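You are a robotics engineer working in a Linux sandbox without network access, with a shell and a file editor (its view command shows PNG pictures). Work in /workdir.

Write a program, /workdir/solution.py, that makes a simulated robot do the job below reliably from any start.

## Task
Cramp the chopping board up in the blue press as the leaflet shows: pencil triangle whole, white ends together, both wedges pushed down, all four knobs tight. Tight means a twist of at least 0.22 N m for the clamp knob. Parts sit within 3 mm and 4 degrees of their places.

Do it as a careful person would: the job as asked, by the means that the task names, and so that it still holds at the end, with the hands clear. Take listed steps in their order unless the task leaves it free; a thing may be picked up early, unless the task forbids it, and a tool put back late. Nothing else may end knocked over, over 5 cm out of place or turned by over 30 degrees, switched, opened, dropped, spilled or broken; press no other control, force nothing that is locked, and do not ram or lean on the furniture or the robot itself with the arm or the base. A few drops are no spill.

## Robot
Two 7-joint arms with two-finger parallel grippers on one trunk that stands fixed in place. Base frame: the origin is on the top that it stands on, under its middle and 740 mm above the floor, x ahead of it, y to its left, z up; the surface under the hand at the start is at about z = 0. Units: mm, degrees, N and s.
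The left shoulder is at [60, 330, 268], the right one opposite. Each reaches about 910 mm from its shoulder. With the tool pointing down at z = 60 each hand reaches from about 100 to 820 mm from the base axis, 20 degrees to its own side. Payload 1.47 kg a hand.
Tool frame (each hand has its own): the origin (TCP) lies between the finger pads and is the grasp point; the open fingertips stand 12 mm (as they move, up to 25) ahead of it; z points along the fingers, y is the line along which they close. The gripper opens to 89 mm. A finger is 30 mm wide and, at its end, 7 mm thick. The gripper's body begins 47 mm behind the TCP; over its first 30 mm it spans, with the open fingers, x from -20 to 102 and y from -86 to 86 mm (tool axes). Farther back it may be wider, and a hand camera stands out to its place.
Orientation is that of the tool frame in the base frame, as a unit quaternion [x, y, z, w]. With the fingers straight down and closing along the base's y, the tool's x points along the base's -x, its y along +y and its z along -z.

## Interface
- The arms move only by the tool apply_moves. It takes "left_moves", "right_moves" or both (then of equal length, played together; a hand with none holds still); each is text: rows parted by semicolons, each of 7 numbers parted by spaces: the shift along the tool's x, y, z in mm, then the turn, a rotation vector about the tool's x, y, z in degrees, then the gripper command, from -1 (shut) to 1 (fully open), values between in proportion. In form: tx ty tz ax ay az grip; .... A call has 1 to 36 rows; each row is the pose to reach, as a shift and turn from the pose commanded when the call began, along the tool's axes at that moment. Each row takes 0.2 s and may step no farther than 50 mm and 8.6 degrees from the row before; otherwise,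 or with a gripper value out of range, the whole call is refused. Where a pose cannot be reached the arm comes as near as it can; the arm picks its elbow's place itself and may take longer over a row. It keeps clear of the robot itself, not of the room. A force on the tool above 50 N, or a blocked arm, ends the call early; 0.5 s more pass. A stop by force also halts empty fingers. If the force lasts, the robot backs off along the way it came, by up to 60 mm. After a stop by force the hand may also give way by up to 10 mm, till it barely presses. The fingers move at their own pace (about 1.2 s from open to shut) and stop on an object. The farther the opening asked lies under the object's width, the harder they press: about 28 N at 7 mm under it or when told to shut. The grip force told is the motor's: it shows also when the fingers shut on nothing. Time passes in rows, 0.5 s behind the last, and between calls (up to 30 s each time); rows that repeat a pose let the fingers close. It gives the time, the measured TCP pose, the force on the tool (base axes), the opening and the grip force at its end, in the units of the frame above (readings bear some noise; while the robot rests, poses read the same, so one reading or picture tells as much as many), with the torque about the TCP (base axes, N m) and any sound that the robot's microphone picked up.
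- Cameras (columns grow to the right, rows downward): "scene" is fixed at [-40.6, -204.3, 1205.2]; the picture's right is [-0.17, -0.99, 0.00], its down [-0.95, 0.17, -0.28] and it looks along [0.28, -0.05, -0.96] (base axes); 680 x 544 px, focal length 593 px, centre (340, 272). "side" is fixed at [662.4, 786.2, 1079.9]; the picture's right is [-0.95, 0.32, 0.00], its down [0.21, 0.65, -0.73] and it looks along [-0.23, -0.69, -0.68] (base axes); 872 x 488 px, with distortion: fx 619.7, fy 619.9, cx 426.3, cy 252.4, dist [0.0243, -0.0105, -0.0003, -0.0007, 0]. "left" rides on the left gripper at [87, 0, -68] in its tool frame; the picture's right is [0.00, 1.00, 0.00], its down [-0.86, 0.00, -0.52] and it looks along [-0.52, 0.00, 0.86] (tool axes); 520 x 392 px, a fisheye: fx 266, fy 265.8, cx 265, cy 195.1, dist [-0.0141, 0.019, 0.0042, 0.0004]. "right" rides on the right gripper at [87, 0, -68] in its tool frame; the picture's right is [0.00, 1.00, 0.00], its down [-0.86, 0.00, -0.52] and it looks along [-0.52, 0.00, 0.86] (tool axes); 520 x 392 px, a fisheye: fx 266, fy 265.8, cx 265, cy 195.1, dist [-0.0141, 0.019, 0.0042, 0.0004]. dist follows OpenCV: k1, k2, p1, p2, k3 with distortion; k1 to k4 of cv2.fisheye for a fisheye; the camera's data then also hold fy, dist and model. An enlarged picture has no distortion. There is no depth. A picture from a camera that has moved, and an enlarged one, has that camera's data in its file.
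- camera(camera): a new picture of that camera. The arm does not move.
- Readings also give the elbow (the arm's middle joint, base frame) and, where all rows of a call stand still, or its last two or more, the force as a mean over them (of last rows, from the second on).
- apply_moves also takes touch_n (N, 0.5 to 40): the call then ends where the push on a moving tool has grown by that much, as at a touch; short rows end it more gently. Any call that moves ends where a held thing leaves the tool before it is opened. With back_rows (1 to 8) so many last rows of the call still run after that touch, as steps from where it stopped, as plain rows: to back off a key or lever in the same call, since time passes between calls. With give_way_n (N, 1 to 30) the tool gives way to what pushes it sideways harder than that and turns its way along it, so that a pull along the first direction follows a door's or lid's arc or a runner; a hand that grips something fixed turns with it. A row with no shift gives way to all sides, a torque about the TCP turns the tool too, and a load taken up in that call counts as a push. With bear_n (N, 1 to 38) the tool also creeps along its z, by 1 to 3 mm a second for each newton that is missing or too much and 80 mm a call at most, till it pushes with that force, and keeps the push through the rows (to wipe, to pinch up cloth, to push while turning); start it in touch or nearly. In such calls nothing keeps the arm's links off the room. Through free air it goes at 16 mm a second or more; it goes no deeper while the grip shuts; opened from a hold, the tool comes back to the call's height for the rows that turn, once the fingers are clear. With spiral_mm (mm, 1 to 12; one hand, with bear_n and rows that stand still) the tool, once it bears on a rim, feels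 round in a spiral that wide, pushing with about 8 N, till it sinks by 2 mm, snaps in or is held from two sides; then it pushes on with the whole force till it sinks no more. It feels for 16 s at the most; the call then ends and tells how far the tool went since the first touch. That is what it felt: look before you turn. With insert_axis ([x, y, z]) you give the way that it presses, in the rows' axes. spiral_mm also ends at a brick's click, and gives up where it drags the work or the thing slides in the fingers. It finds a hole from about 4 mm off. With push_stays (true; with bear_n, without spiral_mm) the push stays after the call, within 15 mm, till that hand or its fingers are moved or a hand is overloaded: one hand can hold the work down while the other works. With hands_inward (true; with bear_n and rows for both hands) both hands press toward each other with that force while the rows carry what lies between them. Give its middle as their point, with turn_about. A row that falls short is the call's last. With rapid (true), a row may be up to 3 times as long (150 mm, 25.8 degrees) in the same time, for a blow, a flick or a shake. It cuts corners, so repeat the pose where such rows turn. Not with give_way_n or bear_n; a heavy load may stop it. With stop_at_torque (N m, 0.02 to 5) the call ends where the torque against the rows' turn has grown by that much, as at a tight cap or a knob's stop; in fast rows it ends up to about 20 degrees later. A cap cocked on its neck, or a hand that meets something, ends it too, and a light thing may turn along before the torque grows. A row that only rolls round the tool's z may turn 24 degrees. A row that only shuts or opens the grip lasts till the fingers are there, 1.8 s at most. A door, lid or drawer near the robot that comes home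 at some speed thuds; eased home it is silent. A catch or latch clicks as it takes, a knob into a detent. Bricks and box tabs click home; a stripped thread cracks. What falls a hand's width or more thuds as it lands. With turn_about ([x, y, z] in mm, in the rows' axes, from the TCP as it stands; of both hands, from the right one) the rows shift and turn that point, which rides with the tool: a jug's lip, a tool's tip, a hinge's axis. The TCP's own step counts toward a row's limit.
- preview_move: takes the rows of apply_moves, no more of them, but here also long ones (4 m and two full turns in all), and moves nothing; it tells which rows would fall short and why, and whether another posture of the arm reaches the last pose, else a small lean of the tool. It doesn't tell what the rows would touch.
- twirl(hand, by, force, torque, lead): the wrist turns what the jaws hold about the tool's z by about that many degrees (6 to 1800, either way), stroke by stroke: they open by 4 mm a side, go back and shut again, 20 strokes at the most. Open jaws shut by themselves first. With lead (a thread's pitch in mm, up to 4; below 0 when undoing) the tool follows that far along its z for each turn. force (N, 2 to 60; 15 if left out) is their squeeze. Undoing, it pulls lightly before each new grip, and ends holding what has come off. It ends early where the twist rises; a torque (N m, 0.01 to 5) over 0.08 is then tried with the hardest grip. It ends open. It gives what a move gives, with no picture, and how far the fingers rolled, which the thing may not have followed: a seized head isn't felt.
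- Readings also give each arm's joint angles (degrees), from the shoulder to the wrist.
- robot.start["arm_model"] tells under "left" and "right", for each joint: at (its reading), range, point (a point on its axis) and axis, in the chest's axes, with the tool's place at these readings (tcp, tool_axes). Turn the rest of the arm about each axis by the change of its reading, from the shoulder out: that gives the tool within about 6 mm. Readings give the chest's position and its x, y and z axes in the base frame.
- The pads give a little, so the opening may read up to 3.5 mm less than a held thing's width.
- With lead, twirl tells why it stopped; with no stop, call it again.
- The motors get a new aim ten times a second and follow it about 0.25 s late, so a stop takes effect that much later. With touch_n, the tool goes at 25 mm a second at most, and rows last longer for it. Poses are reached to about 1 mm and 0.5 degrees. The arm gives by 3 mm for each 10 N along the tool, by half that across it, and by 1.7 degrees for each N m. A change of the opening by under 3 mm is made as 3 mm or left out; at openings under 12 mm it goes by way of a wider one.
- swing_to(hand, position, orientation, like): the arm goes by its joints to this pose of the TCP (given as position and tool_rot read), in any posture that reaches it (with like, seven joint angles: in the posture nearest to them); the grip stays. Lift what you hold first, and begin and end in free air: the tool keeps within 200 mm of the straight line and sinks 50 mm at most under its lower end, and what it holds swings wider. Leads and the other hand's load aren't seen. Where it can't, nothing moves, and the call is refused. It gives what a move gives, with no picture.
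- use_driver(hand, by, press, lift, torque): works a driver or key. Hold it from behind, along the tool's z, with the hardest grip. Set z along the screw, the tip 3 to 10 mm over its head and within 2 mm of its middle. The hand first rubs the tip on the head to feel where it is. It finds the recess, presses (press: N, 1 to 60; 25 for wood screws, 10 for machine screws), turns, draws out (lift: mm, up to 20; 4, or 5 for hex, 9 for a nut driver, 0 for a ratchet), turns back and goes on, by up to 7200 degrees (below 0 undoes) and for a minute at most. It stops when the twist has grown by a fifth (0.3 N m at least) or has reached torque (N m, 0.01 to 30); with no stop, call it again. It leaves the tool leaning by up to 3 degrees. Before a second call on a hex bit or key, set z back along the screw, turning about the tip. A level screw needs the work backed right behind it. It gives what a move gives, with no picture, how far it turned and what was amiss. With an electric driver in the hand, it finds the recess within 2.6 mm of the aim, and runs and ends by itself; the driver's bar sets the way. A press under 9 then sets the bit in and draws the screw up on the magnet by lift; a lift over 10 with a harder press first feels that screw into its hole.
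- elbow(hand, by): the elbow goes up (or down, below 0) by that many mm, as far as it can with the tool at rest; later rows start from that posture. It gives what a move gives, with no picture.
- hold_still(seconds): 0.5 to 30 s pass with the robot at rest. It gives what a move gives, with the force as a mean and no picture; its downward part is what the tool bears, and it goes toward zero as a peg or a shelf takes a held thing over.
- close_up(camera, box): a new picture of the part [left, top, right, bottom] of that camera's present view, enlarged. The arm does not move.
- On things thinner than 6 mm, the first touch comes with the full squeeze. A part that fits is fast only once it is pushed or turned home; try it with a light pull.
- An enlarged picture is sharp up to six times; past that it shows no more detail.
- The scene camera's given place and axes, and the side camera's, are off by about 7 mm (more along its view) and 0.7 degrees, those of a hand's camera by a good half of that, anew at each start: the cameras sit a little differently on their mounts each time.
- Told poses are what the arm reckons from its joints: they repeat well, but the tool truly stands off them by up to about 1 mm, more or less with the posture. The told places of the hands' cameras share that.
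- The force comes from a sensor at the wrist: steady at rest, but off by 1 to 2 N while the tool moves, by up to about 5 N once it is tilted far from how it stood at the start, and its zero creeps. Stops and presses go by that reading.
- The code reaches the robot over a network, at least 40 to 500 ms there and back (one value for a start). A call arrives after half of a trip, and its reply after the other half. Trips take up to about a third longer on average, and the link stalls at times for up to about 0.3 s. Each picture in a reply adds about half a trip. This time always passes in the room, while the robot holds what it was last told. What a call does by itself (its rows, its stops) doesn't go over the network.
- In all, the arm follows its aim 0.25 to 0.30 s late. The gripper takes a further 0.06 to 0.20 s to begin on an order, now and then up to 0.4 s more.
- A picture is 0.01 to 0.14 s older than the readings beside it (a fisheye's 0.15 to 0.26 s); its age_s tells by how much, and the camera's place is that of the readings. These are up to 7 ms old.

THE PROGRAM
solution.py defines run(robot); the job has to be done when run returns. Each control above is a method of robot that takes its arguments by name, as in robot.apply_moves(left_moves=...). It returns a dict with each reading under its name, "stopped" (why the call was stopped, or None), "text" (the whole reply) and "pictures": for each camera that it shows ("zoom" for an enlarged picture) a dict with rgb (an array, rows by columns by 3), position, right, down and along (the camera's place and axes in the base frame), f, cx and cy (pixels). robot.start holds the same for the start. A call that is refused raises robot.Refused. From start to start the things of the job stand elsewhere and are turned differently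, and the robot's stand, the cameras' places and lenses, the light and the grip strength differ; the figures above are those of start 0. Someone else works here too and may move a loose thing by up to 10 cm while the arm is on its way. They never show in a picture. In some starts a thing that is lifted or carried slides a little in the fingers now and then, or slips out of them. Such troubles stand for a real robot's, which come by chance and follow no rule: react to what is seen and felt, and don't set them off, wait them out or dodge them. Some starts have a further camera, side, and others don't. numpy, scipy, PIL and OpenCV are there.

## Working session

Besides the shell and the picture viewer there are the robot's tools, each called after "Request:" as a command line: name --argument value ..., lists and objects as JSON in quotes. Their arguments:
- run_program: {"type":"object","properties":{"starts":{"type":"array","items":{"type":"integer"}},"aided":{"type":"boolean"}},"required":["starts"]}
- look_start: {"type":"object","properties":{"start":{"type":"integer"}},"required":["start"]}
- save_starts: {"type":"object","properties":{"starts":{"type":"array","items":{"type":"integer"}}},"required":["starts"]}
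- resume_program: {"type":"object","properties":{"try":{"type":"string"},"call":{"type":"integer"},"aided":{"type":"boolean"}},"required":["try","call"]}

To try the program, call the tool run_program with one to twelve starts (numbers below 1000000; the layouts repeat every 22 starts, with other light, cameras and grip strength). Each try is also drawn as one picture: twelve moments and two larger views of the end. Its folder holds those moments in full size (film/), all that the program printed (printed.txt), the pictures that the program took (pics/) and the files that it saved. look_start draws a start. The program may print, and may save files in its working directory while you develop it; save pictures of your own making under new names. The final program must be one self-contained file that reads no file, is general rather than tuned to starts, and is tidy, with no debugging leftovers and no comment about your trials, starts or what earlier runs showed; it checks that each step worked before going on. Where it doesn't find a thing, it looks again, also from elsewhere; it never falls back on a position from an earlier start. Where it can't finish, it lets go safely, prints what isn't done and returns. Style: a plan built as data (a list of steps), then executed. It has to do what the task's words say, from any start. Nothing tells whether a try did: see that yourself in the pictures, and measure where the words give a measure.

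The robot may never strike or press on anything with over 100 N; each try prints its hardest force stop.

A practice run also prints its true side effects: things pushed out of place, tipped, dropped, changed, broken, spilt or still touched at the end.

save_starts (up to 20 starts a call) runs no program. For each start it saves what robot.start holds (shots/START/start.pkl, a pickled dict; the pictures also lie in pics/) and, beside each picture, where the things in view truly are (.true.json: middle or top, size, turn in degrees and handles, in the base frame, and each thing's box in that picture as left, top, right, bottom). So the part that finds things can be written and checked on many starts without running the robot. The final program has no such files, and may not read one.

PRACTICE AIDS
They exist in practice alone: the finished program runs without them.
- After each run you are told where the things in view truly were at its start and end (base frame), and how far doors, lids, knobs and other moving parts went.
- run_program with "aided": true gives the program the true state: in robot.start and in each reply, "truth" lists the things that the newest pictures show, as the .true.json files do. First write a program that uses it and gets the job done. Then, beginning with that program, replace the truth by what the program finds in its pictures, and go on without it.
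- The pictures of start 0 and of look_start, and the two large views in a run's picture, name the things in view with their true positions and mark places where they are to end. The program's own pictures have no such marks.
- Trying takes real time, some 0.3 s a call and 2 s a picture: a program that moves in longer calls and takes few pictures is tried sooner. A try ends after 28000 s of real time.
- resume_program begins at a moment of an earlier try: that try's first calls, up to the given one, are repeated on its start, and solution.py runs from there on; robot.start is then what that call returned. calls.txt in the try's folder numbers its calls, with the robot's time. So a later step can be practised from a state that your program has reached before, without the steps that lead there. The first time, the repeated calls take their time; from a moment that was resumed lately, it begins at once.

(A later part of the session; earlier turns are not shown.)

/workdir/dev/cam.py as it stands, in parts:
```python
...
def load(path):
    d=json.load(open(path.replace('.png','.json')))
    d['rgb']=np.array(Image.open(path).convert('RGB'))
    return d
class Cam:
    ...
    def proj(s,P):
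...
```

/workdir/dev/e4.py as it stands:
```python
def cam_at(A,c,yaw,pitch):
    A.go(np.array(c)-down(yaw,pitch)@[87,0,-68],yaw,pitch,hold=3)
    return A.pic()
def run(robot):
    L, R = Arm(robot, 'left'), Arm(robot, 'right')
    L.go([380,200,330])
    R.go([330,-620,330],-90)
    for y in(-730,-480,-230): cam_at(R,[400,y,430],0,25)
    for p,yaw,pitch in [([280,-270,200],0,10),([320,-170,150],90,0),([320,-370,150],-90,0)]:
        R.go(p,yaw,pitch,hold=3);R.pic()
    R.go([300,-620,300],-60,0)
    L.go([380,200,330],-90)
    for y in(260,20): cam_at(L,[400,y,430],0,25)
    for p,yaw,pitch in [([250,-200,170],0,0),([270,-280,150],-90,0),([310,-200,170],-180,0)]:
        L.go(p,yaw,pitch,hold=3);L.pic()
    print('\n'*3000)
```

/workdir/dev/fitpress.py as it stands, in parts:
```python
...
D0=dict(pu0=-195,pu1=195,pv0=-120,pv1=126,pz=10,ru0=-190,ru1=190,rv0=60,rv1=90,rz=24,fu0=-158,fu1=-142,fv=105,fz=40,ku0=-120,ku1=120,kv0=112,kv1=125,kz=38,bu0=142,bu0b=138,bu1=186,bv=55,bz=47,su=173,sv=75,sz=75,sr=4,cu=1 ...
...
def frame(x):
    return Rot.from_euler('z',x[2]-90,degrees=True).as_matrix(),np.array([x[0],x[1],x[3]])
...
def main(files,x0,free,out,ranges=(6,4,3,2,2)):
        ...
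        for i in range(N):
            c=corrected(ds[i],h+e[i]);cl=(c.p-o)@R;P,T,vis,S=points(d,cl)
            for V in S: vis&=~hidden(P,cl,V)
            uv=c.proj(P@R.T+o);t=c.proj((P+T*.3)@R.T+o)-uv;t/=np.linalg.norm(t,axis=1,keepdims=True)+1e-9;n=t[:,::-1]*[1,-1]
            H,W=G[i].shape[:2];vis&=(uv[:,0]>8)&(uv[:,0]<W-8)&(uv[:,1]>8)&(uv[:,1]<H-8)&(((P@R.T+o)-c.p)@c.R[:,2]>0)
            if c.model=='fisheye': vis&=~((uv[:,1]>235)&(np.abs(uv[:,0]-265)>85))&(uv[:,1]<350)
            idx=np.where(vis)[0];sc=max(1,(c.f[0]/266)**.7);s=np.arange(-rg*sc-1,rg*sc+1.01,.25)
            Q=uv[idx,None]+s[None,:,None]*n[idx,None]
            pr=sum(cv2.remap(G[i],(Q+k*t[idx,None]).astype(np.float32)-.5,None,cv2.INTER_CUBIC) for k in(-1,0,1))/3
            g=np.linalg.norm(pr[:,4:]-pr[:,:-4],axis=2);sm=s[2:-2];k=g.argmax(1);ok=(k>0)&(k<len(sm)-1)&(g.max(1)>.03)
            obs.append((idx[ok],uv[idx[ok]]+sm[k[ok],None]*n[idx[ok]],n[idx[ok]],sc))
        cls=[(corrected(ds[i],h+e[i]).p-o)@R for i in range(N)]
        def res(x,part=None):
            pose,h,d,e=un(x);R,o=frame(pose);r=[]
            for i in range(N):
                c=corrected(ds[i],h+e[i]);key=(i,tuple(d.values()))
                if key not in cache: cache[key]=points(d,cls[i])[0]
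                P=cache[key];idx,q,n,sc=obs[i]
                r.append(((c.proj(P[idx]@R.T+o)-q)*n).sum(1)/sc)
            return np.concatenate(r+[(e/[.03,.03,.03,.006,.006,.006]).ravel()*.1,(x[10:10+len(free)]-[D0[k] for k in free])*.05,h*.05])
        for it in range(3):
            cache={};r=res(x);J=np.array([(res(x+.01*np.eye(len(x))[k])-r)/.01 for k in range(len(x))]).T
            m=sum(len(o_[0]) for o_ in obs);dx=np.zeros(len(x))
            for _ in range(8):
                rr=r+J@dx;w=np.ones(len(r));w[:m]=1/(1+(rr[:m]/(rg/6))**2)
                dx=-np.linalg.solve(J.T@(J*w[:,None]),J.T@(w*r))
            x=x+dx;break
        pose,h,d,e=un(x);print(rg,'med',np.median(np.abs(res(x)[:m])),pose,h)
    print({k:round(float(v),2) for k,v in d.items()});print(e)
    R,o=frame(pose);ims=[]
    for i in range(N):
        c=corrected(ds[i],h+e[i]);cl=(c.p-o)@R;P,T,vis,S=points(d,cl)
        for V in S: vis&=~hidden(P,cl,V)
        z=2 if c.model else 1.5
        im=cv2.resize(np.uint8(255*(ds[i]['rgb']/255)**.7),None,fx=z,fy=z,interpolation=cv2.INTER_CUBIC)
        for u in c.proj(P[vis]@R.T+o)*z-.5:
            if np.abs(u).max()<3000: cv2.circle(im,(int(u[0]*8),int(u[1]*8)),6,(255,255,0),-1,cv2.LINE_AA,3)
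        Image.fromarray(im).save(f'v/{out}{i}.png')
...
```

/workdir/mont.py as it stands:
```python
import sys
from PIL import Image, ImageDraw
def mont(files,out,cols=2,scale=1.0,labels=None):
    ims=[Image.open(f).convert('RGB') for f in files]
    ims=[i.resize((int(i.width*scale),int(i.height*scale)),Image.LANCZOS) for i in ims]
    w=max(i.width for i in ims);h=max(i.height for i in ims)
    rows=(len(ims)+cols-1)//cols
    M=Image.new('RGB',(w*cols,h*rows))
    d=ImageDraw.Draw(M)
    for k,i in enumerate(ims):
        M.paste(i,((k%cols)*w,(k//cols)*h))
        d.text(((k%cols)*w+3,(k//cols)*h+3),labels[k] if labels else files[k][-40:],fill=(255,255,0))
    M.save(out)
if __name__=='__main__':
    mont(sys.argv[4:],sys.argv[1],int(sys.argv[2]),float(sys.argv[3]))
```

Request:
run_program --starts '[0,3,4,7,11,12,15,16]'

```text
start 0: the program ran to its end; ended at 48 s after 27 calls; force stops 0; side effects: none; picture: runs/007_start0/film.png
truly, at the start (base frame, mm): marked stave middle [238.0, -575.0, 10.0], turned 104.0 degrees; marked stave middle [241.0, -19.0, 10.0], turned 86.0 degrees; marked stave middle [214.0, -490.0, 10.0], turned -94.0 degrees; marked stave middle [247.0, 131.0, 10.0], turned -90.0 degrees; marked stave middle [265.0, -664.0, 10.0], turned 93.0 degrees; marked stave middle [259.0, 49.0, 10.0], turned -91.0 degrees; green packing strip middle [437.0, -165.0, 9.0], turned -19.0 degrees; clamping bar middle [297.0, 191.0, 11.0], turned -2.0 degrees; red wedge middle [589.0, 13.0, 30.0], turned 21.0 degrees; green packing strip middle [441.0, -428.0, 9.0], turned 19.0 degrees; clamping bar middle [485.0, -821.0, 11.0], turned -174.0 degrees; red wedge middle [327.0, 264.0, 30.0], turned -160.0 degrees;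 clamp knob middle [425.0, -747.0, 15.0], turned 9.0 degrees; clamp knob middle [531.0, -565.0, 15.0], turned 93.0 degrees; clamp knob middle [556.0, -679.0, 15.0], turned -150.0 degrees; clamp knob middle [426.0, 126.0, 15.0], turned -119.0 degrees
truly, at the end (base frame, mm): marked stave middle [238.0, -575.0, 10.0], turned 104.0 degrees; marked stave middle [241.0, -19.0, 10.0], turned 86.0 degrees; marked stave middle [214.0, -490.0, 10.0], turned -94.0 degrees; marked stave middle [247.0, 131.0, 10.0], turned -90.0 degrees; marked stave middle [265.0, -664.0, 10.0], turned 93.0 degrees; marked stave middle [259.0, 49.0, 10.0], turned -91.0 degrees; green packing strip middle [437.0, -165.0, 9.0], turned -19.0 degrees; clamping bar middle [297.0, 191.0, 11.0], turned -2.0 degrees; red wedge middle [589.0, 13.0, 30.0], turned 21.0 degrees; green packing strip middle [441.0, -428.0, 9.0], turned 19.0 degrees; clamping bar middle [485.0, -821.0, 11.0], turned -174.0 degrees; red wedge middle [327.0, 264.0, 30.0], turned -160.0 degrees; clamp knob middle [425.0, -747.0, 15.0], turned 9.0 degrees; clamp knob middle [531.0, -565.0, 15.0], turned 93.0 degrees; clamp knob middle [556.0, -679.0, 15.0], turned -150.0 degrees; clamp knob middle [426.0, 126.0, 15.0], turned -119.0 degrees

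start 3: the program ran to its end; ended at 54 s after 27 calls; force stops 0; side effects: none; picture: runs/007_start3/film.png
truly, at the start (base frame, mm): marked stave middle [423.0, -640.0, 10.0], turned 86.0 degrees; marked stave middle [277.0, -33.0, 10.0], turned 96.0 degrees; marked stave middle [260.0, -508.0, 10.0], turned -77.0 degrees; marked stave middle [375.0, 143.0, 10.0], turned -87.0 degrees; marked stave middle [96.0, -622.0, 10.0], turned -91.0 degrees; marked stave middle [230.0, 61.0, 10.0], turned -89.0 degrees; green packing strip middle [461.0, -144.0, 9.0], turned 4.0 degrees; clamping bar middle [366.0, 272.0, 11.0], turned -3.0 degrees; red wedge middle [670.0, -52.0, 30.0], turned -141.0 degrees; green packing strip middle [486.0, -366.0, 9.0], turned 23.0 degrees; clamping bar middle [348.0, -768.0, 11.0], turned -179.0 degrees; red wedge middle [515.0, -211.0, 30.0], turned 13.0 degrees; clamp knob middle [463.0, -564.0, 15.0], turned -107.0 degrees; clamp knob middle [583.0, -628.0, 15.0], turned -166.0 degrees; clamp knob middle [418.0, -829.0, 15.0], turned -118.0 degrees; clamp knob middle [555.0, 153.0, 15.0], turned -13.0 degrees
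truly, at the end (base frame, mm): marked stave middle [423.0, -640.0, 10.0], turned 86.0 degrees; marked stave middle [277.0, -33.0, 10.0], turned 96.0 degrees; marked stave middle [260.0, -508.0, 10.0], turned -77.0 degrees; marked stave middle [375.0, 143.0, 10.0], turned -87.0 degrees; marked stave middle [96.0, -622.0, 10.0], turned -91.0 degrees; marked stave middle [230.0, 61.0, 10.0], turned -89.0 degrees; green packing strip middle [461.0, -144.0, 9.0], turned 4.0 degrees; clamping bar middle [366.0, 272.0, 11.0], turned -3.0 degrees; red wedge middle [670.0, -52.0, 30.0], turned -141.0 degrees; green packing strip middle [486.0, -366.0, 9.0], turned 23.0 degrees; clamping bar middle [348.0, -768.0, 11.0], turned -179.0 degrees; red wedge middle [515.0, -211.0, 30.0], turned 13.0 degrees; clamp knob middle [463.0, -564.0, 15.0], turned -107.0 degrees; clamp knob middle [583.0, -628.0, 15.0], turned -166.0 degrees; clamp knob middle [418.0, -829.0, 15.0], turned -118.0 degrees; clamp knob middle [555.0, 153.0, 15.0], turned -13.0 degrees

start 4: the program ran to its end; ended at 47 s after 27 calls; force stops 0; side effects: none; picture: runs/007_start4/film.png
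truly, at the start (base frame, mm): marked stave middle [292.0, -600.0, 10.0], turned -89.0 degrees; marked stave middle [285.0, -15.0, 10.0], turned 92.0 degrees; marked stave middle [212.0, -501.0, 10.0], turned -114.0 degrees; marked stave middle [326.0, 122.0, 10.0], turned -88.0 degrees; marked stave middle [167.0, -683.0, 10.0], turned 75.0 degrees; marked stave middle [315.0, 55.0, 10.0], turned -90.0 degrees; green packing strip middle [484.0, -132.0, 9.0], turned -168.0 degrees; clamping bar middle [426.0, 194.0, 11.0], turned 2.0 degrees; red wedge middle [318.0, 274.0, 30.0], turned 82.0 degrees; green packing strip middle [492.0, -388.0, 9.0], turned 8.0 degrees; clamping bar middle [425.0, -790.0, 11.0], turned -4.0 degrees; red wedge middle [646.0, 55.0, 30.0], turned 132.0 degrees; clamp knob middle [450.0, -549.0, 15.0], turned -35.0 degrees; clamp knob middle [513.0, -715.0, 15.0], turned 146.0 degrees; clamp knob middle [337.0, -671.0, 15.0], turned 96.0 degrees; clamp knob middle [514.0, 105.0, 15.0], turned -89.0 degrees
truly, at the end (base frame, mm): marked stave middle [292.0, -600.0, 10.0], turned -89.0 degrees; marked stave middle [285.0, -15.0, 10.0], turned 92.0 degrees; marked stave middle [212.0, -501.0, 10.0], turned -114.0 degrees; marked stave middle [326.0, 122.0, 10.0], turned -88.0 degrees; marked stave middle [167.0, -683.0, 10.0], turned 75.0 degrees; marked stave middle [315.0, 55.0, 10.0], turned -90.0 degrees; green packing strip middle [484.0, -132.0, 9.0], turned -168.0 degrees; clamping bar middle [426.0, 194.0, 11.0], turned 2.0 degrees; red wedge middle [318.0, 274.0, 30.0], turned 82.0 degrees; green packing strip middle [492.0, -388.0, 9.0], turned 8.0 degrees; clamping bar middle [425.0, -790.0, 11.0], turned -4.0 degrees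; red wedge middle [646.0, 55.0, 30.0], turned 132.0 degrees; clamp knob middle [450.0, -549.0, 15.0], turned -35.0 degrees; clamp knob middle [513.0, -715.0, 15.0], turned 146.0 degrees; clamp knob middle [337.0, -671.0, 15.0], turned 96.0 degrees; clamp knob middle [514.0, 105.0, 15.0], turned -89.0 degrees

start 7: the program ran to its end; ended at 52 s after 27 calls; force stops 0; side effects: none; picture: runs/007_start7/film.png
truly, at the start (base frame, mm): marked stave middle [291.0, -579.0, 10.0], turned 85.0 degrees; marked stave middle [221.0, -34.0, 10.0], turned 84.0 degrees; marked stave middle [317.0, -494.0, 10.0], turned -90.0 degrees; marked stave middle [434.0, 140.0, 10.0], turned -76.0 degrees; marked stave middle [293.0, -661.0, 10.0], turned 81.0 degrees; marked stave middle [304.0, 51.0, 10.0], turned -88.0 degrees; green packing strip middle [471.0, -148.0, 9.0], turned 1.0 degrees; clamping bar middle [456.0, 274.0, 11.0], turned -17.0 degrees; red wedge middle [524.0, -240.0, 30.0], turned 137.0 degrees; green packing strip middle [496.0, -426.0, 9.0], turned -15.0 degrees; clamping bar middle [564.0, -812.0, 11.0], turned 154.0 degrees; red wedge middle [527.0, -77.0, 30.0], turned -68.0 degrees; clamp knob middle [453.0, -566.0, 15.0], turned -140.0 degrees; clamp knob middle [609.0, -646.0, 15.0], turned 131.0 degrees; clamp knob middle [538.0, -633.0, 15.0], turned 77.0 degrees; clamp knob middle [518.0, -166.0, 15.0], turned 104.0 degrees
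truly, at the end (base frame, mm): marked stave middle [291.0, -579.0, 10.0], turned 85.0 degrees; marked stave middle [221.0, -34.0, 10.0], turned 84.0 degrees; marked stave middle [317.0, -494.0, 10.0], turned -90.0 degrees; marked stave middle [434.0, 140.0, 10.0], turned -76.0 degrees; marked stave middle [293.0, -661.0, 10.0], turned 81.0 degrees; marked stave middle [304.0, 51.0, 10.0], turned -88.0 degrees; green packing strip middle [471.0, -148.0, 9.0], turned 1.0 degrees; clamping bar middle [456.0, 274.0, 11.0], turned -17.0 degrees; red wedge middle [524.0, -240.0, 30.0], turned 137.0 degrees; green packing strip middle [496.0, -426.0, 9.0], turned -15.0 degrees; clamping bar middle [564.0, -812.0, 11.0], turned 154.0 degrees; red wedge middle [527.0, -77.0, 30.0], turned -68.0 degrees; clamp knob middle [453.0, -566.0, 15.0], turned -140.0 degrees; clamp knob middle [609.0, -646.0, 15.0], turned 131.0 degrees; clamp knob middle [538.0, -633.0, 15.0], turned 77.0 degrees; clamp knob middle [518.0, -166.0, 15.0], turned 104.0 degrees

start 11: the program ran to its end; ended at 53 s after 27 calls; force stops 0; side effects: none; picture: runs/007_start11/film.png
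truly, at the start (base frame, mm): marked stave middle [309.0, -586.0, 10.0], turned -80.0 degrees; marked stave middle [244.0, -36.0, 10.0], turned 82.0 degrees; marked stave middle [206.0, -501.0, 10.0], turned -85.0 degrees; marked stave middle [256.0, 126.0, 10.0], turned -92.0 degrees; marked stave middle [156.0, -696.0, 10.0], turned 74.0 degrees; marked stave middle [273.0, 46.0, 10.0], turned -91.0 degrees; green packing strip middle [409.0, -203.0, 9.0], turned -1.0 degrees; clamping bar middle [376.0, 195.0, 11.0], turned 1.0 degrees; red wedge middle [574.0, 106.0, 30.0], turned -10.0 degrees; green packing strip middle [460.0, -259.0, 9.0], turned 178.0 degrees; clamping bar middle [509.0, -773.0, 11.0], turned -176.0 degrees; red wedge middle [361.0, 302.0, 30.0], turned -140.0 degrees; clamp knob middle [440.0, -495.0, 15.0], turned -114.0 degrees; clamp knob middle [405.0, -399.0, 15.0], turned 99.0 degrees; clamp knob middle [526.0, -492.0, 15.0], turned 29.0 degrees; clamp knob middle [425.0, 139.0, 15.0], turned 64.0 degrees
truly, at the end (base frame, mm): marked stave middle [309.0, -586.0, 10.0], turned -80.0 degrees; marked stave middle [244.0, -36.0, 10.0], turned 82.0 degrees; marked stave middle [206.0, -501.0, 10.0], turned -85.0 degrees; marked stave middle [256.0, 126.0, 10.0], turned -92.0 degrees; marked stave middle [156.0, -696.0, 10.0], turned 74.0 degrees; marked stave middle [273.0, 46.0, 10.0], turned -91.0 degrees; green packing strip middle [409.0, -203.0, 9.0], turned -1.0 degrees; clamping bar middle [376.0, 195.0, 11.0], turned 1.0 degrees; red wedge middle [574.0, 106.0, 30.0], turned -10.0 degrees; green packing strip middle [460.0, -259.0, 9.0], turned 178.0 degrees; clamping bar middle [509.0, -773.0, 11.0], turned -176.0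 degrees; red wedge middle [361.0, 302.0, 30.0], turned -140.0 degrees; clamp knob middle [440.0, -495.0, 15.0], turned -114.0 degrees; clamp knob middle [405.0, -399.0, 15.0], turned 99.0 degrees; clamp knob middle [526.0, -492.0, 15.0], turned 29.0 degrees; clamp knob middle [425.0, 139.0, 15.0], turned 64.0 degrees

start 12: the program ran to its end; ended at 50 s after 27 calls; force stops 0; side effects: none; picture: runs/007_start12/film.png
truly, at the start (base frame, mm): marked stave middle [489.0, -845.0, 10.0], turned -121.0 degrees; marked stave middle [286.0, -8.0, 10.0], turned 91.0 degrees; marked stave middle [204.0, -504.0, 10.0], turned -118.0 degrees; marked stave middle [234.0, 117.0, 10.0], turned -89.0 degrees; marked stave middle [298.0, -655.0, 10.0], turned 83.0 degrees; marked stave middle [315.0, 55.0, 10.0], turned -90.0 degrees; green packing strip middle [413.0, -65.0, 9.0], turned 88.0 degrees; clamping bar middle [264.0, 206.0, 11.0], turned 5.0 degrees; red wedge middle [500.0, 290.0, 30.0], turned 98.0 degrees; green packing strip middle [450.0, -539.0, 9.0], turned -9.0 degrees; clamping bar middle [328.0, -723.0, 11.0], turned 179.0 degrees; red wedge middle [575.0, 138.0, 30.0], turned 91.0 degrees; clamp knob middle [676.0, -509.0, 15.0], turned -61.0 degrees; clamp knob middle [565.0, -510.0, 15.0], turned -16.0 degrees; clamp knob middle [461.0, -383.0, 15.0], turned -101.0 degrees; clamp knob middle [495.0, 145.0, 15.0], turned 28.0 degrees
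truly, at the end (base frame, mm): marked stave middle [489.0, -845.0, 10.0], turned -121.0 degrees; marked stave middle [286.0, -8.0, 10.0], turned 91.0 degrees; marked stave middle [204.0, -504.0, 10.0], turned -118.0 degrees; marked stave middle [234.0, 117.0, 10.0], turned -89.0 degrees; marked stave middle [298.0, -655.0, 10.0], turned 83.0 degrees; marked stave middle [315.0, 55.0, 10.0], turned -90.0 degrees; green packing strip middle [413.0, -65.0, 9.0], turned 88.0 degrees; clamping bar middle [264.0, 206.0, 11.0], turned 5.0 degrees; red wedge middle [500.0, 290.0, 30.0], turned 98.0 degrees; green packing strip middle [450.0, -539.0, 9.0], turned -9.0 degrees; clamping bar middle [328.0, -723.0, 11.0], turned 179.0 degrees; red wedge middle [575.0, 138.0, 30.0], turned 91.0 degrees; clamp knob middle [676.0, -509.0, 15.0], turned -61.0 degrees; clamp knob middle [565.0, -510.0, 15.0], turned -16.0 degrees; clamp knob middle [461.0, -383.0, 15.0], turned -101.0 degrees; clamp knob middle [495.0, 145.0, 15.0], turned 28.0 degrees

start 15: the program ran to its end; ended at 56 s after 27 calls; force stops 0; side effects: none; picture: runs/007_start15/film.png
truly, at the start (base frame, mm): marked stave middle [334.0, -538.0, 10.0], turned -92.0 degrees; marked stave middle [303.0, 19.0, 10.0], turned 79.0 degrees; marked stave middle [346.0, -456.0, 10.0], turned -99.0 degrees; marked stave middle [298.0, 198.0, 10.0], turned -106.0 degrees; marked stave middle [231.0, -597.0, 10.0], turned -90.0 degrees; marked stave middle [325.0, 108.0, 10.0], turned -90.0 degrees; green packing strip middle [493.0, -236.0, 9.0], turned -1.0 degrees; clamping bar middle [409.0, 283.0, 11.0], turned 180.0 degrees; red wedge middle [541.0, 22.0, 30.0], turned 155.0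 degrees; green packing strip middle [542.0, -323.0, 9.0], turned 6.0 degrees; clamping bar middle [212.0, -688.0, 11.0], turned -168.0 degrees; red wedge middle [538.0, -153.0, 30.0], turned 174.0 degrees; clamp knob middle [573.0, -494.0, 15.0], turned -128.0 degrees; clamp knob middle [485.0, -596.0, 15.0], turned -100.0 degrees; clamp knob middle [395.0, -796.0, 15.0], turned -47.0 degrees; clamp knob middle [589.0, 121.0, 15.0], turned -36.0 degrees
truly, at the end (base frame, mm): marked stave middle [334.0, -538.0, 10.0], turned -92.0 degrees; marked stave middle [303.0, 19.0, 10.0], turned 79.0 degrees; marked stave middle [346.0, -456.0, 10.0], turned -99.0 degrees; marked stave middle [298.0, 198.0, 10.0], turned -106.0 degrees; marked stave middle [231.0, -597.0, 10.0], turned -90.0 degrees; marked stave middle [325.0, 108.0, 10.0], turned -90.0 degrees; green packing strip middle [493.0, -236.0, 9.0], turned -1.0 degrees; clamping bar middle [409.0, 283.0, 11.0], turned 180.0 degrees; red wedge middle [541.0, 22.0, 30.0], turned 155.0 degrees; green packing strip middle [542.0, -323.0, 9.0], turned 6.0 degrees; clamping bar middle [212.0, -688.0, 11.0], turned -168.0 degrees; red wedge middle [538.0, -153.0, 30.0], turned 174.0 degrees; clamp knob middle [573.0, -494.0, 15.0], turned -128.0 degrees; clamp knob middle [485.0, -596.0, 15.0], turned -100.0 degrees; clamp knob middle [395.0, -796.0, 15.0], turned -47.0 degrees; clamp knob middle [589.0, 121.0, 15.0], turned -36.0 degrees

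start 16: the program ran to its end; ended at 53 s after 27 calls; force stops 0; side effects: none; picture: runs/007_start16/film.png
truly, at the start (base frame, mm): marked stave middle [568.0, -582.0, 10.0], turned 86.0 degrees; marked stave middle [230.0, 20.0, 10.0], turned 94.0 degrees; marked stave middle [225.0, -481.0, 10.0], turned -89.0 degrees; marked stave middle [380.0, 200.0, 10.0], turned -103.0 degrees; marked stave middle [309.0, -614.0, 10.0], turned 86.0 degrees; marked stave middle [312.0, 107.0, 10.0], turned -93.0 degrees; green packing strip middle [477.0, -85.0, 9.0], turned 4.0 degrees; clamping bar middle [543.0, 296.0, 11.0], turned -2.0 degrees; red wedge middle [612.0, 35.0, 30.0], turned 69.0 degrees; green packing strip middle [481.0, -340.0, 9.0], turned 167.0 degrees; clamping bar middle [388.0, -680.0, 11.0], turned 0.0 degrees; red wedge middle [522.0, -178.0, 30.0], turned -171.0 degrees; clamp knob middle [394.0, -477.0, 15.0], turned 139.0 degrees; clamp knob middle [281.0, -781.0, 15.0], turned -78.0 degrees; clamp knob middle [583.0, -512.0, 15.0], turned 153.0 degrees; clamp knob middle [590.0, 161.0, 15.0], turned -122.0 degrees
truly, at the end (base frame, mm): marked stave middle [568.0, -582.0, 10.0], turned 86.0 degrees; marked stave middle [230.0, 20.0, 10.0], turned 94.0 degrees; marked stave middle [225.0, -481.0, 10.0], turned -89.0 degrees; marked stave middle [380.0, 200.0, 10.0], turned -103.0 degrees; marked stave middle [309.0, -614.0, 10.0], turned 86.0 degrees; marked stave middle [312.0, 107.0, 10.0], turned -93.0 degrees; green packing strip middle [477.0, -85.0, 9.0], turned 4.0 degrees; clamping bar middle [543.0, 296.0, 11.0], turned -2.0 degrees; red wedge middle [612.0, 35.0, 30.0], turned 69.0 degrees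; green packing strip middle [481.0, -340.0, 9.0], turned 167.0 degrees; clamping bar middle [388.0, -680.0, 11.0], turned 0.0 degrees; red wedge middle [522.0, -178.0, 30.0], turned -171.0 degrees; clamp knob middle [394.0, -477.0, 15.0], turned 139.0 degrees; clamp knob middle [281.0, -781.0, 15.0], turned -78.0 degrees; clamp knob middle [583.0, -512.0, 15.0], turned 153.0 degrees; clamp knob middle [590.0, 161.0, 15.0], turned -122.0 degrees
```

```bash
cd /workdir; ls runs; d=$(ls -d runs/*start12/ | tail -1); grep t= $d/printed.txt | sed -e 's/rot=[^]]*]//; s/ f=.*gf=[0-9.]*//; s/pics.*//' ; python3 mont.py v/a.png 4 1 $(ls $d/pics/0*{right,left}.png | grep -v /000)
```

```text
002_start0
003_start16
004_start0
005_start0
006_start0
007_start0
007_start11
007_start12
007_start15
007_start16
007_start3
007_start4
007_start7
 t=2.0 left p=[380.3 200.2 330.3] err=[0.3 0.2 0.3]  q=[ 2.240e+01 -2.600e+01 -3.000e-01  1.250e+02 -1.000e-01  8.090e+01
 t=5.1 right p=[ 330.  -620.2  330.4] err=[ 0.  -0.2  0.4]  q=[-53.3 -16.3   5.2 116.8   1.7  79.3  41.4] stop=None 
 t=8.7 right p=[ 350.3 -730.1  331.5] err=[ 0.4 -0.1 -0.1]  q=[-44.3  -7.4 -17.8 113.2  22.1  63.4 -70.3] stop=None 
 t=11.4 right p=[ 349.8 -479.7  331.1] err=[-0.1  0.3 -0.5]  q=[-40.7 -48.2   2.9 146.1  19.5  63.2 -44.2] stop=None 
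 t=14.0 right p=[ 349.1 -229.9  331.4] err=[-0.8  0.1 -0.2]  q=[-29.2 -69.8  32.  147.5  35.5  73.4 -12.8] stop=None 
 t=16.2 right p=[ 279.8 -270.2  199.7] err=[-0.2 -0.2 -0.3]  q=[-23.  -75.4  33.8 166.4  35.2  77.1 -15.7] stop=None 
 t=20.0 right p=[ 319.5 -169.5  149.5] err=[-0.5  0.5 -0.5]  q=[ -9.4 -34.4  40.6 154.8  26.4  55.8 -79.6] stop=None 
 t=26.7 right p=[ 319.7 -369.8  149.6] err=[-0.3  0.2 -0.4]  q=[-59.9 -55.5  49.2 160.2  42.   69.5  46. ] stop=None 
 t=29.8 right p=[ 300.4 -619.1  300. ] err=[0.4 0.9 0. ]  q=[-80.9 -22.6  25.6 124.9  10.   75.9   0.5] stop=None 
 t=32.8 left p=[380.4 200.2 330.2] err=[0.4 0.2 0.2]  q=[  6.6 -26.5  12.1 124.8   5.5  81.4 -73.3] stop=None 
 t=36.5 left p=[350.2 260.1 331.8] err=[0.3 0.1 0.2]  q=[-15.8 -63.2  21.7 150.4  21.6  66.   -5.9] stop=None 
 t=39.1 left p=[349.4  19.8 331.4] err=[-0.5 -0.2 -0.2]  q=[-21.  -52.4  55.5 127.2  31.5  65.9  21.9] stop=None 
 t=41.9 left p=[ 250.1 -200.1  170. ] err=[ 0.1 -0.1  0. ]  q=[-54.2 -47.8 104.3  96.5  48.1  75.2  40.7] stop=None 
 t=45.8 left p=[ 269.3 -279.7  150.1] err=[-0.7  0.3  0.1]  q=[-76.  -51.5 125.7  72.6  40.8  75.7 -39. ] stop=None 
 t=49.6 left p=[ 310.1 -200.   170.1] err=[0.1 0.  0.1]  q=[ -80.5  -32.1  136.    92.4   24.2   65.3 -130.5] stop=None 
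```

View /workdir/v/a.png

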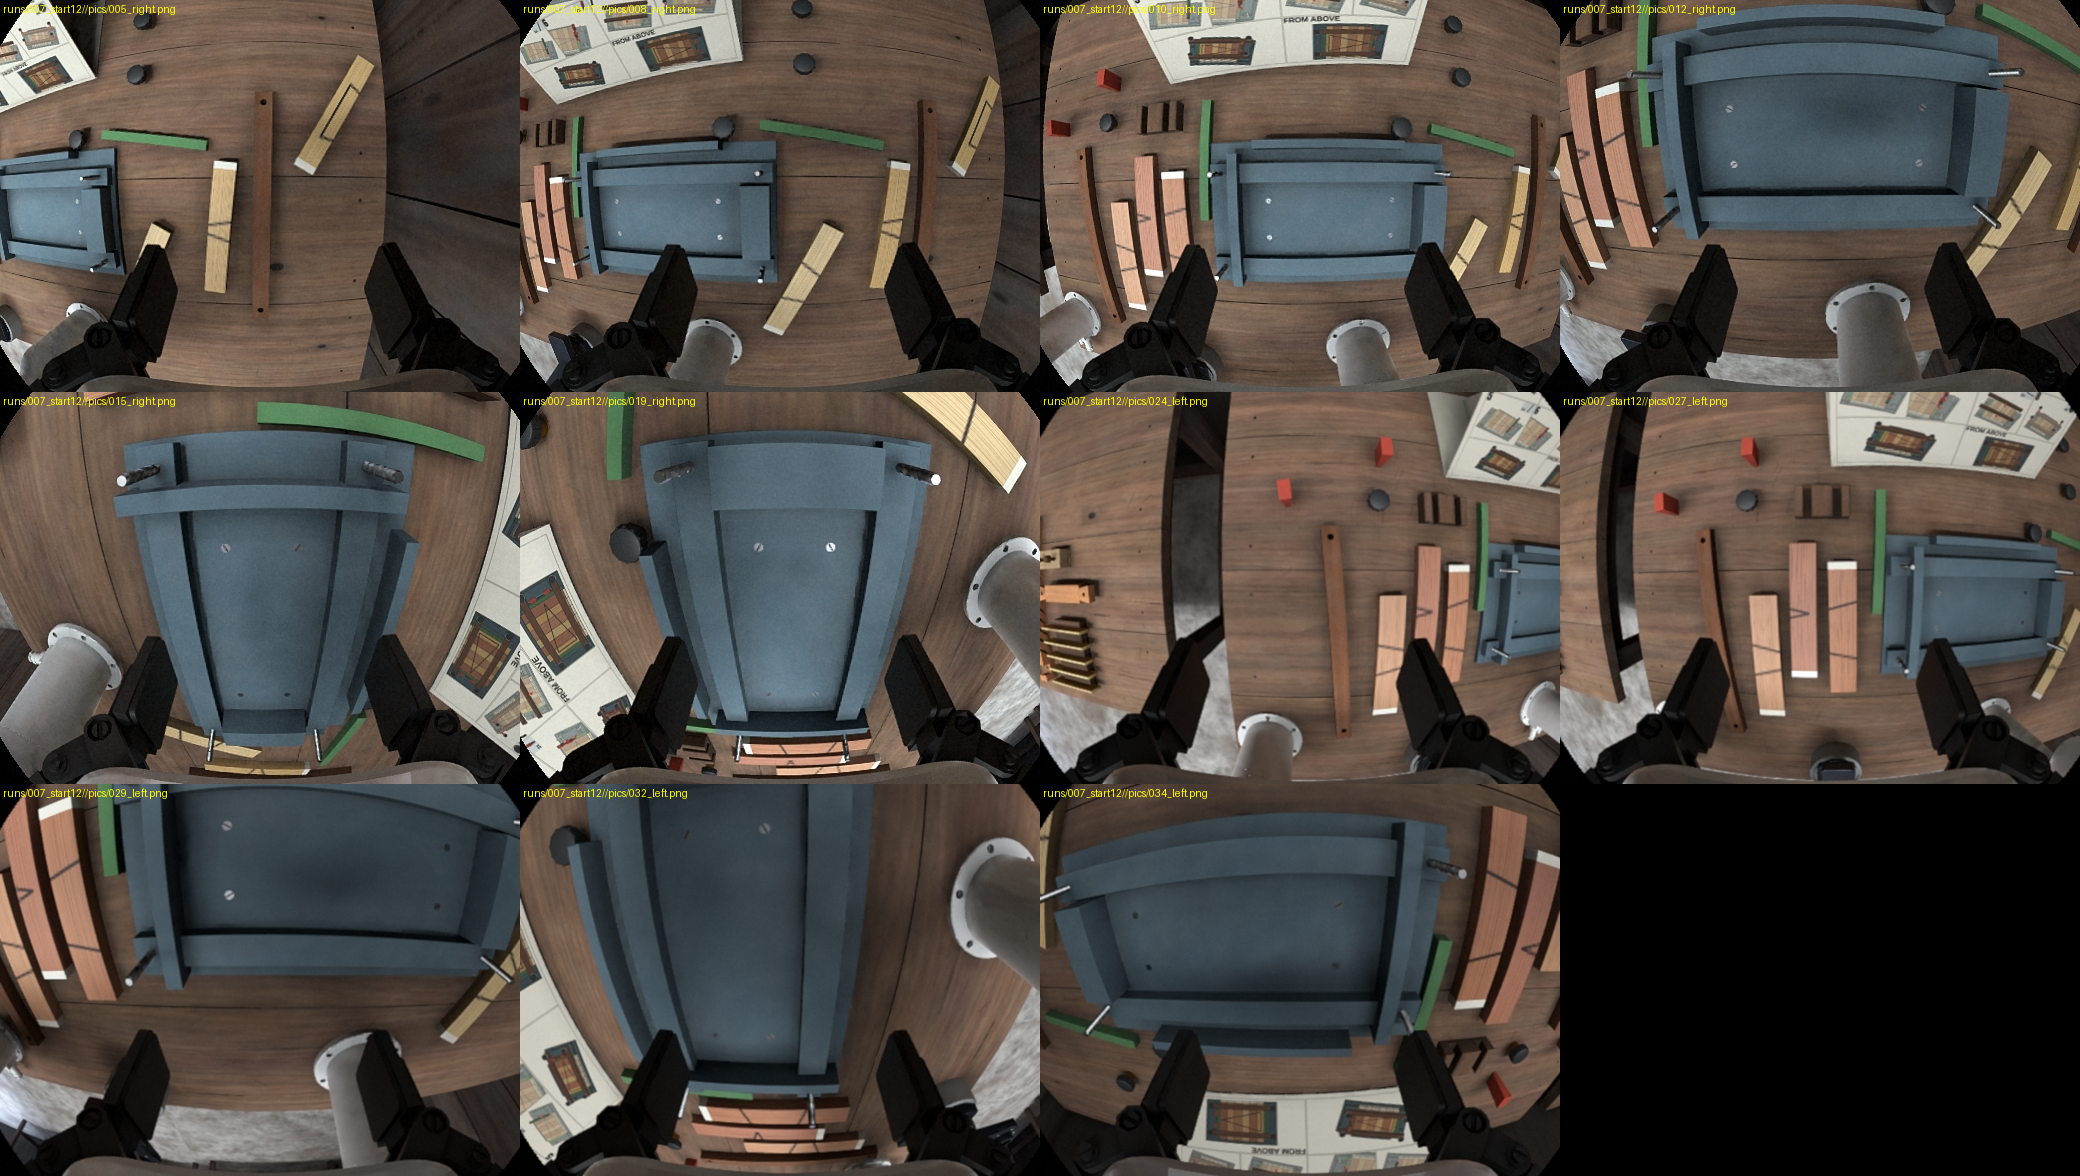

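```bash
cd /workdir
cat > dev/col.py <<'EOF'
import sys,glob;sys.path.insert(0,'dev')
from cam import *
import collections
np.set_printoptions(precision=2,suppress=True,linewidth=160)
T=json.load(open('truth.json'));D=collections.defaultdict(list)
def feat(c): 
    l=np.log(c+4.);return np.stack([l.mean(-1),l[...,0]-l[...,1],l[...,1]-l[...,2]],-1)
def add(f,s,cam):
    c=Cam(load(f));im=cv2.GaussianBlur(c.rgb.astype(np.float32),(0,0),.8);H,W=im.shape[:2]
    def samp(P):
        uv=c.proj(P);ok=(uv[:,0]>40)&(uv[:,0]<W-40)&(uv[:,1]>2)&(uv[:,1]<(235 if c.model=='fisheye' else H-2))
        return im[uv[ok,1].astype(int),uv[ok,0].astype(int)],ok.mean()
    g=np.mgrid[150:650:10,-880:330:10].reshape(2,-1).T;px,_=samp(np.c_[g,np.zeros(len(g))]);ft=feat(px)
    ft=ft[(ft[:,1]>.1)&(ft[:,2]>0)];ref=np.median(ft,0);out=[ref]
    D['table'].extend(ft[::40]-ref)
    for t in T[str(s)]:
        a=np.radians(t['yaw']);R=np.array([[np.cos(a),-np.sin(a)],[np.sin(a),np.cos(a)]]);sx,sy,sz=t['size']
        g=np.array([(x,y) for x in np.linspace(-1,1,7) for y in np.linspace(-1,1,7)])*[max(sx/2-11,1),max(sy/2-11,1)]
        px,fr=samp(np.c_[g@R.T+t['centre'][:2],np.full(len(g),sz)])
        if fr>.5: D[t['name']+(str(int(sx)) if 'stave' in t['name'] else '')].append(np.median(feat(px),0)-ref)
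    px,fr=samp(np.array([[x,y,12] for x in(280,290,300) for y in range(-320,-180,10)]))
    if fr>.5: D['press'].append(np.median(feat(px),0)-ref)
    return ref
for d in sorted(glob.glob('runs/007*')):
    s=int(d.split('start')[1]);r=[]
    for cam,n in(('right',3),('left',2)):
        for f in sorted(glob.glob(f'{d}/pics/*_{cam}.png'))[1:1+n]: r.append(add(f,s,cam))
    print(s,*r)
for k,v in sorted(D.items()): v=np.array(v);print(k,len(v),*np.percentile(v,[2,20,50,80,98],axis=0).T)
EOF
python3 dev/col.py
sed -i 's/G=\[np.log(ndi.gaussian_filter(d\[.rgb.\].astype(np.float32),(0.7,0.7,0))+12) for d in ds\]/G=[ndi.gaussian_filter((d["rgb"].astype(np.float32)\/100)**GAM,(0.5,0.5,0)) for d in ds]/; s/astype(np.float32)-.5,None/astype(np.float32)-OFF,None/; s/^FACES=/GAM=1;OFF=.5\nFACES=/; s/;print(e)/;print(np.abs(e).mean(0))/' dev/fitpress.py
cat > dev/fp2.py <<'EOF'
import sys;sys.path.insert(0,'dev')
import fitpress as F
F.D0.update(pu0=-195,pu1=195,pv0=-110,pv1=125,pz=12,ru0=-190,ru1=190,rv0=60,rv1=90,rz=30,fu0=-158,fu1=-142,fv=105,fz=46,ku0=-120,ku1=110,kv0=111,kv1=125,kz=44,bu0=142.5,bu0b=136.5,bu1=186,bv=56,bz=48,su=172,sv=75,sz=82,sr=3.6,cu=100,cv=30,cr=4.2)
import glob
files=sorted(glob.glob('runs/007_start0/pics/*right.png'))[2:]
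for F.GAM in (1,2.2):
    F.main(files,[264.9,-271,0,0],[k for k in F.D0 if k not in('pz','cu')],'p',ranges=(6,4,3,2,1.5,1.5))
EOF
python3 dev/fp2.py | grep -v '^[2346] med'
```

```text
0 [4.4  0.27 0.2 ] [4.31 0.26 0.2 ] [4.41 0.26 0.2 ] [4.71 0.33 0.21] [4.58 0.33 0.21]
11 [4.48 0.23 0.19] [4.29 0.23 0.2 ] [4.35 0.23 0.2 ] [4.41 0.24 0.21] [4.2  0.24 0.22]
12 [4.62 0.2  0.17] [4.4  0.2  0.17] [4.55 0.2  0.17] [4.56 0.22 0.17] [4.54 0.22 0.17]
15 [4.26 0.26 0.23] [4.13 0.26 0.23] [4.24 0.25 0.23] [4.39 0.27 0.2 ] [4.38 0.26 0.2 ]
16 [4.35 0.23 0.24] [4.3  0.23 0.24] [4.44 0.23 0.24] [4.43 0.27 0.27] [4.35 0.27 0.28]
3 [4.45 0.33 0.29] [4.45 0.33 0.29] [4.5  0.33 0.28] [4.46 0.27 0.2 ] [4.47 0.27 0.2 ]
4 [4.39 0.31 0.24] [4.36 0.3  0.24] [4.3  0.3  0.24] [4.44 0.29 0.22] [4.44 0.29 0.22]
7 [4.54 0.27 0.26] [4.44 0.27 0.27] [4.49 0.27 0.27] [4.58 0.26 0.23] [4.5  0.26 0.23]
clamp knob 88 [-0.74 -0.57 -0.45 -0.28 -0.04] [-0.26 -0.25 -0.25 -0.23 -0.11] [-0.21 -0.2  -0.19 -0.19 -0.1 ]
clamping bar 31 [-0.32 -0.23 -0.09 -0.    0.07] [0.11 0.12 0.13 0.13 0.14] [0.07 0.08 0.09 0.1  0.11]
green packing strip 58 [-0.03  0.03  0.1   0.22  0.32] [-0.61 -0.6  -0.57 -0.49 -0.36] [0.13 0.15 0.17 0.19 0.2 ]
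marked stave34 20 [0.37 0.53 0.61 0.68 0.73] [-0.1  -0.09 -0.07 -0.06 -0.06] [0.07 0.11 0.14 0.18 0.19]
marked stave36 7 [0.52 0.54 0.57 0.64 0.73] [-0.07 -0.07 -0.05 -0.05 -0.04] [0.09 0.1  0.15 0.15 0.19]
marked stave38 6 [0.61 0.61 0.67 0.79 0.83] [-0.13 -0.12 -0.1  -0.1  -0.1 ] [0.04 0.05 0.06 0.09 0.09]
marked stave42 15 [0.38 0.4  0.44 0.56 0.61] [0.07 0.07 0.09 0.1  0.11] [-0.04 -0.04 -0.03 -0.01 -0.01]
marked stave44 7 [0.42 0.44 0.52 0.63 0.67] [0.05 0.05 0.06 0.09 0.1 ] [-0.01 -0.    0.    0.04  0.05]
marked stave46 15 [0.51 0.54 0.57 0.63 0.75] [0.   0.01 0.01 0.02 0.02] [0.01 0.02 0.02 0.03 0.04]
press 29 [-0.    0.07  0.33  0.4   0.48] [-0.42 -0.41 -0.4  -0.4  -0.39] [-0.28 -0.27 -0.27 -0.27 -0.26]
red wedge 45 [0.01 0.05 0.09 0.14 0.23] [0.33 0.53 0.6  0.63 0.64] [-0.01  0.    0.01  0.02  0.03]
table 2057 [-0.84 -0.15 -0.01  0.1   0.67] [-0.15 -0.02 -0.    0.02  0.19] [-0.09 -0.02 -0.    0.02  0.15]
1.5 med 0.24925493205087235 [ 264.75 -271.08   -0.04    1.76] [ 3.89  2.32 -2.24  0.09 -0.42 -0.5 ]
1.5 med 0.2495403991949867 [ 264.74 -271.1    -0.04    1.76] [ 3.91  2.3  -2.23  0.09 -0.42 -0.5 ]
{'pu0': -194.44, 'pu1': 193.99, 'pv0': -109.02, 'pv1': 123.99, 'pz': 12.0, 'ru0': -189.52, 'ru1': 189.16, 'rv0': 59.97, 'rv1': 89.75, 'rz': 28.8, 'fu0': -157.99, 'fu1': -142.13, 'fv': 104.6, 'fz': 44.5, 'ku0': -119.78, 'ku1': 109.5, 'kv0': 111.01, 'kv1': 123.98, 'kz': 42.81, 'bu0': 142.19, 'bu0b': 136.44, 'bu1': 184.68, 'bv': 56.31, 'bz': 47.37, 'su': 171.68, 'sv': 75.06, 'sz': 80.81, 'sr': 3.25, 'cu': 100.0, 'cv': 29.94, 'cr': 4.04}
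[0.03 0.04 0.05 0.01 0.01 0.01]
1.5 med 0.2419179495132667 [ 264.8  -270.9    -0.04    1.06] [ 3.83  2.19 -1.94  0.07 -0.42 -0.52]
1.5 med 0.24492287586971553 [ 264.8  -270.89   -0.04    0.94] [ 3.85  2.1  -1.9   0.07 -0.42 -0.51]
{'pu0': -194.15, 'pu1': 193.89, 'pv0': -109.09, 'pv1': 123.81, 'pz': 12.0, 'ru0': -189.29, 'ru1': 189.09, 'rv0': 60.23, 'rv1': 89.21, 'rz': 30.19, 'fu0': -157.66, 'fu1': -142.28, 'fv': 104.74, 'fz': 45.65, 'ku0': -119.65, 'ku1': 109.41, 'kv0': 110.98, 'kv1': 123.3, 'kz': 43.87, 'bu0': 142.35, 'bu0b': 136.39, 'bu1': 184.51, 'bv': 55.79, 'bz': 48.18, 'su': 171.74, 'sv': 75.01, 'sz': 81.4, 'sr': 2.85, 'cu': 100.0, 'cv': 29.98, 'cr': 3.82}
[0.03 0.02 0.06 0.02 0.02 0.01]
```

```bash
cd /workdir
python3 - <<'EOF'
from PIL import Image
import numpy as np
a=Image.open('runs/007_start0/pics/015_right.png').crop((100,20,260,140)).resize((960,720),Image.NEAREST)
b=Image.open('runs/005_start0/pics/007_zoom.png').crop((90,90,250,210)).resize((960,720),Image.NEAREST)
M=Image.new('RGB',(1920,720));M.paste(a,(0,0));M.paste(b,(960,0));M.point(lambda v:int(255*(v/255)**.7)).save('v/a.png')
EOF
ls runs/007_start0/pics | grep png | xargs
cat >> dev/fitpress.py <<'EOF'
EOF
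python3 - <<'EOF'
import re
s=open('/workdir/dev/fitpress.py').read()
s=s.replace("    R,o=frame(pose);ims=[]","""    R,o=frame(pose);ims=[];cache={};rr=res(x);k0=0
    for i in range(N):
        idx,q,n,sc=obs[i];r_=rr[k0:k0+len(idx)];k0+=len(idx);im=cv2.resize(ds[i]['rgb'],None,fx=2,fy=2)
        for a,b,v in zip(q,n,r_):
            if abs(v)<1: cv2.line(im,tuple(np.int32(a*2)),tuple(np.int32(a*2-b*v*30)),(255,255,0),1,cv2.LINE_AA)
        Image.fromarray(im).save(f'v/r{i}.png')""")
open('/workdir/dev/fitpress.py','w').write(s)
EOF
sed -i 's/for F.GAM in (1,2.2)/for F.GAM in (1,)/' dev/fp2.py; python3 dev/fp2.py >/dev/null; python3 mont.py v/b.png 2 1 v/r{2,3}.png
```

```text
000_left.png 000_right.png 000_scene.png 000_side.png 005_right.png 007_right.png 010_right.png 012_right.png 015_right.png 019_right.png 024_left.png 027_left.png 029_left.png 032_left.png 034_left.png
```

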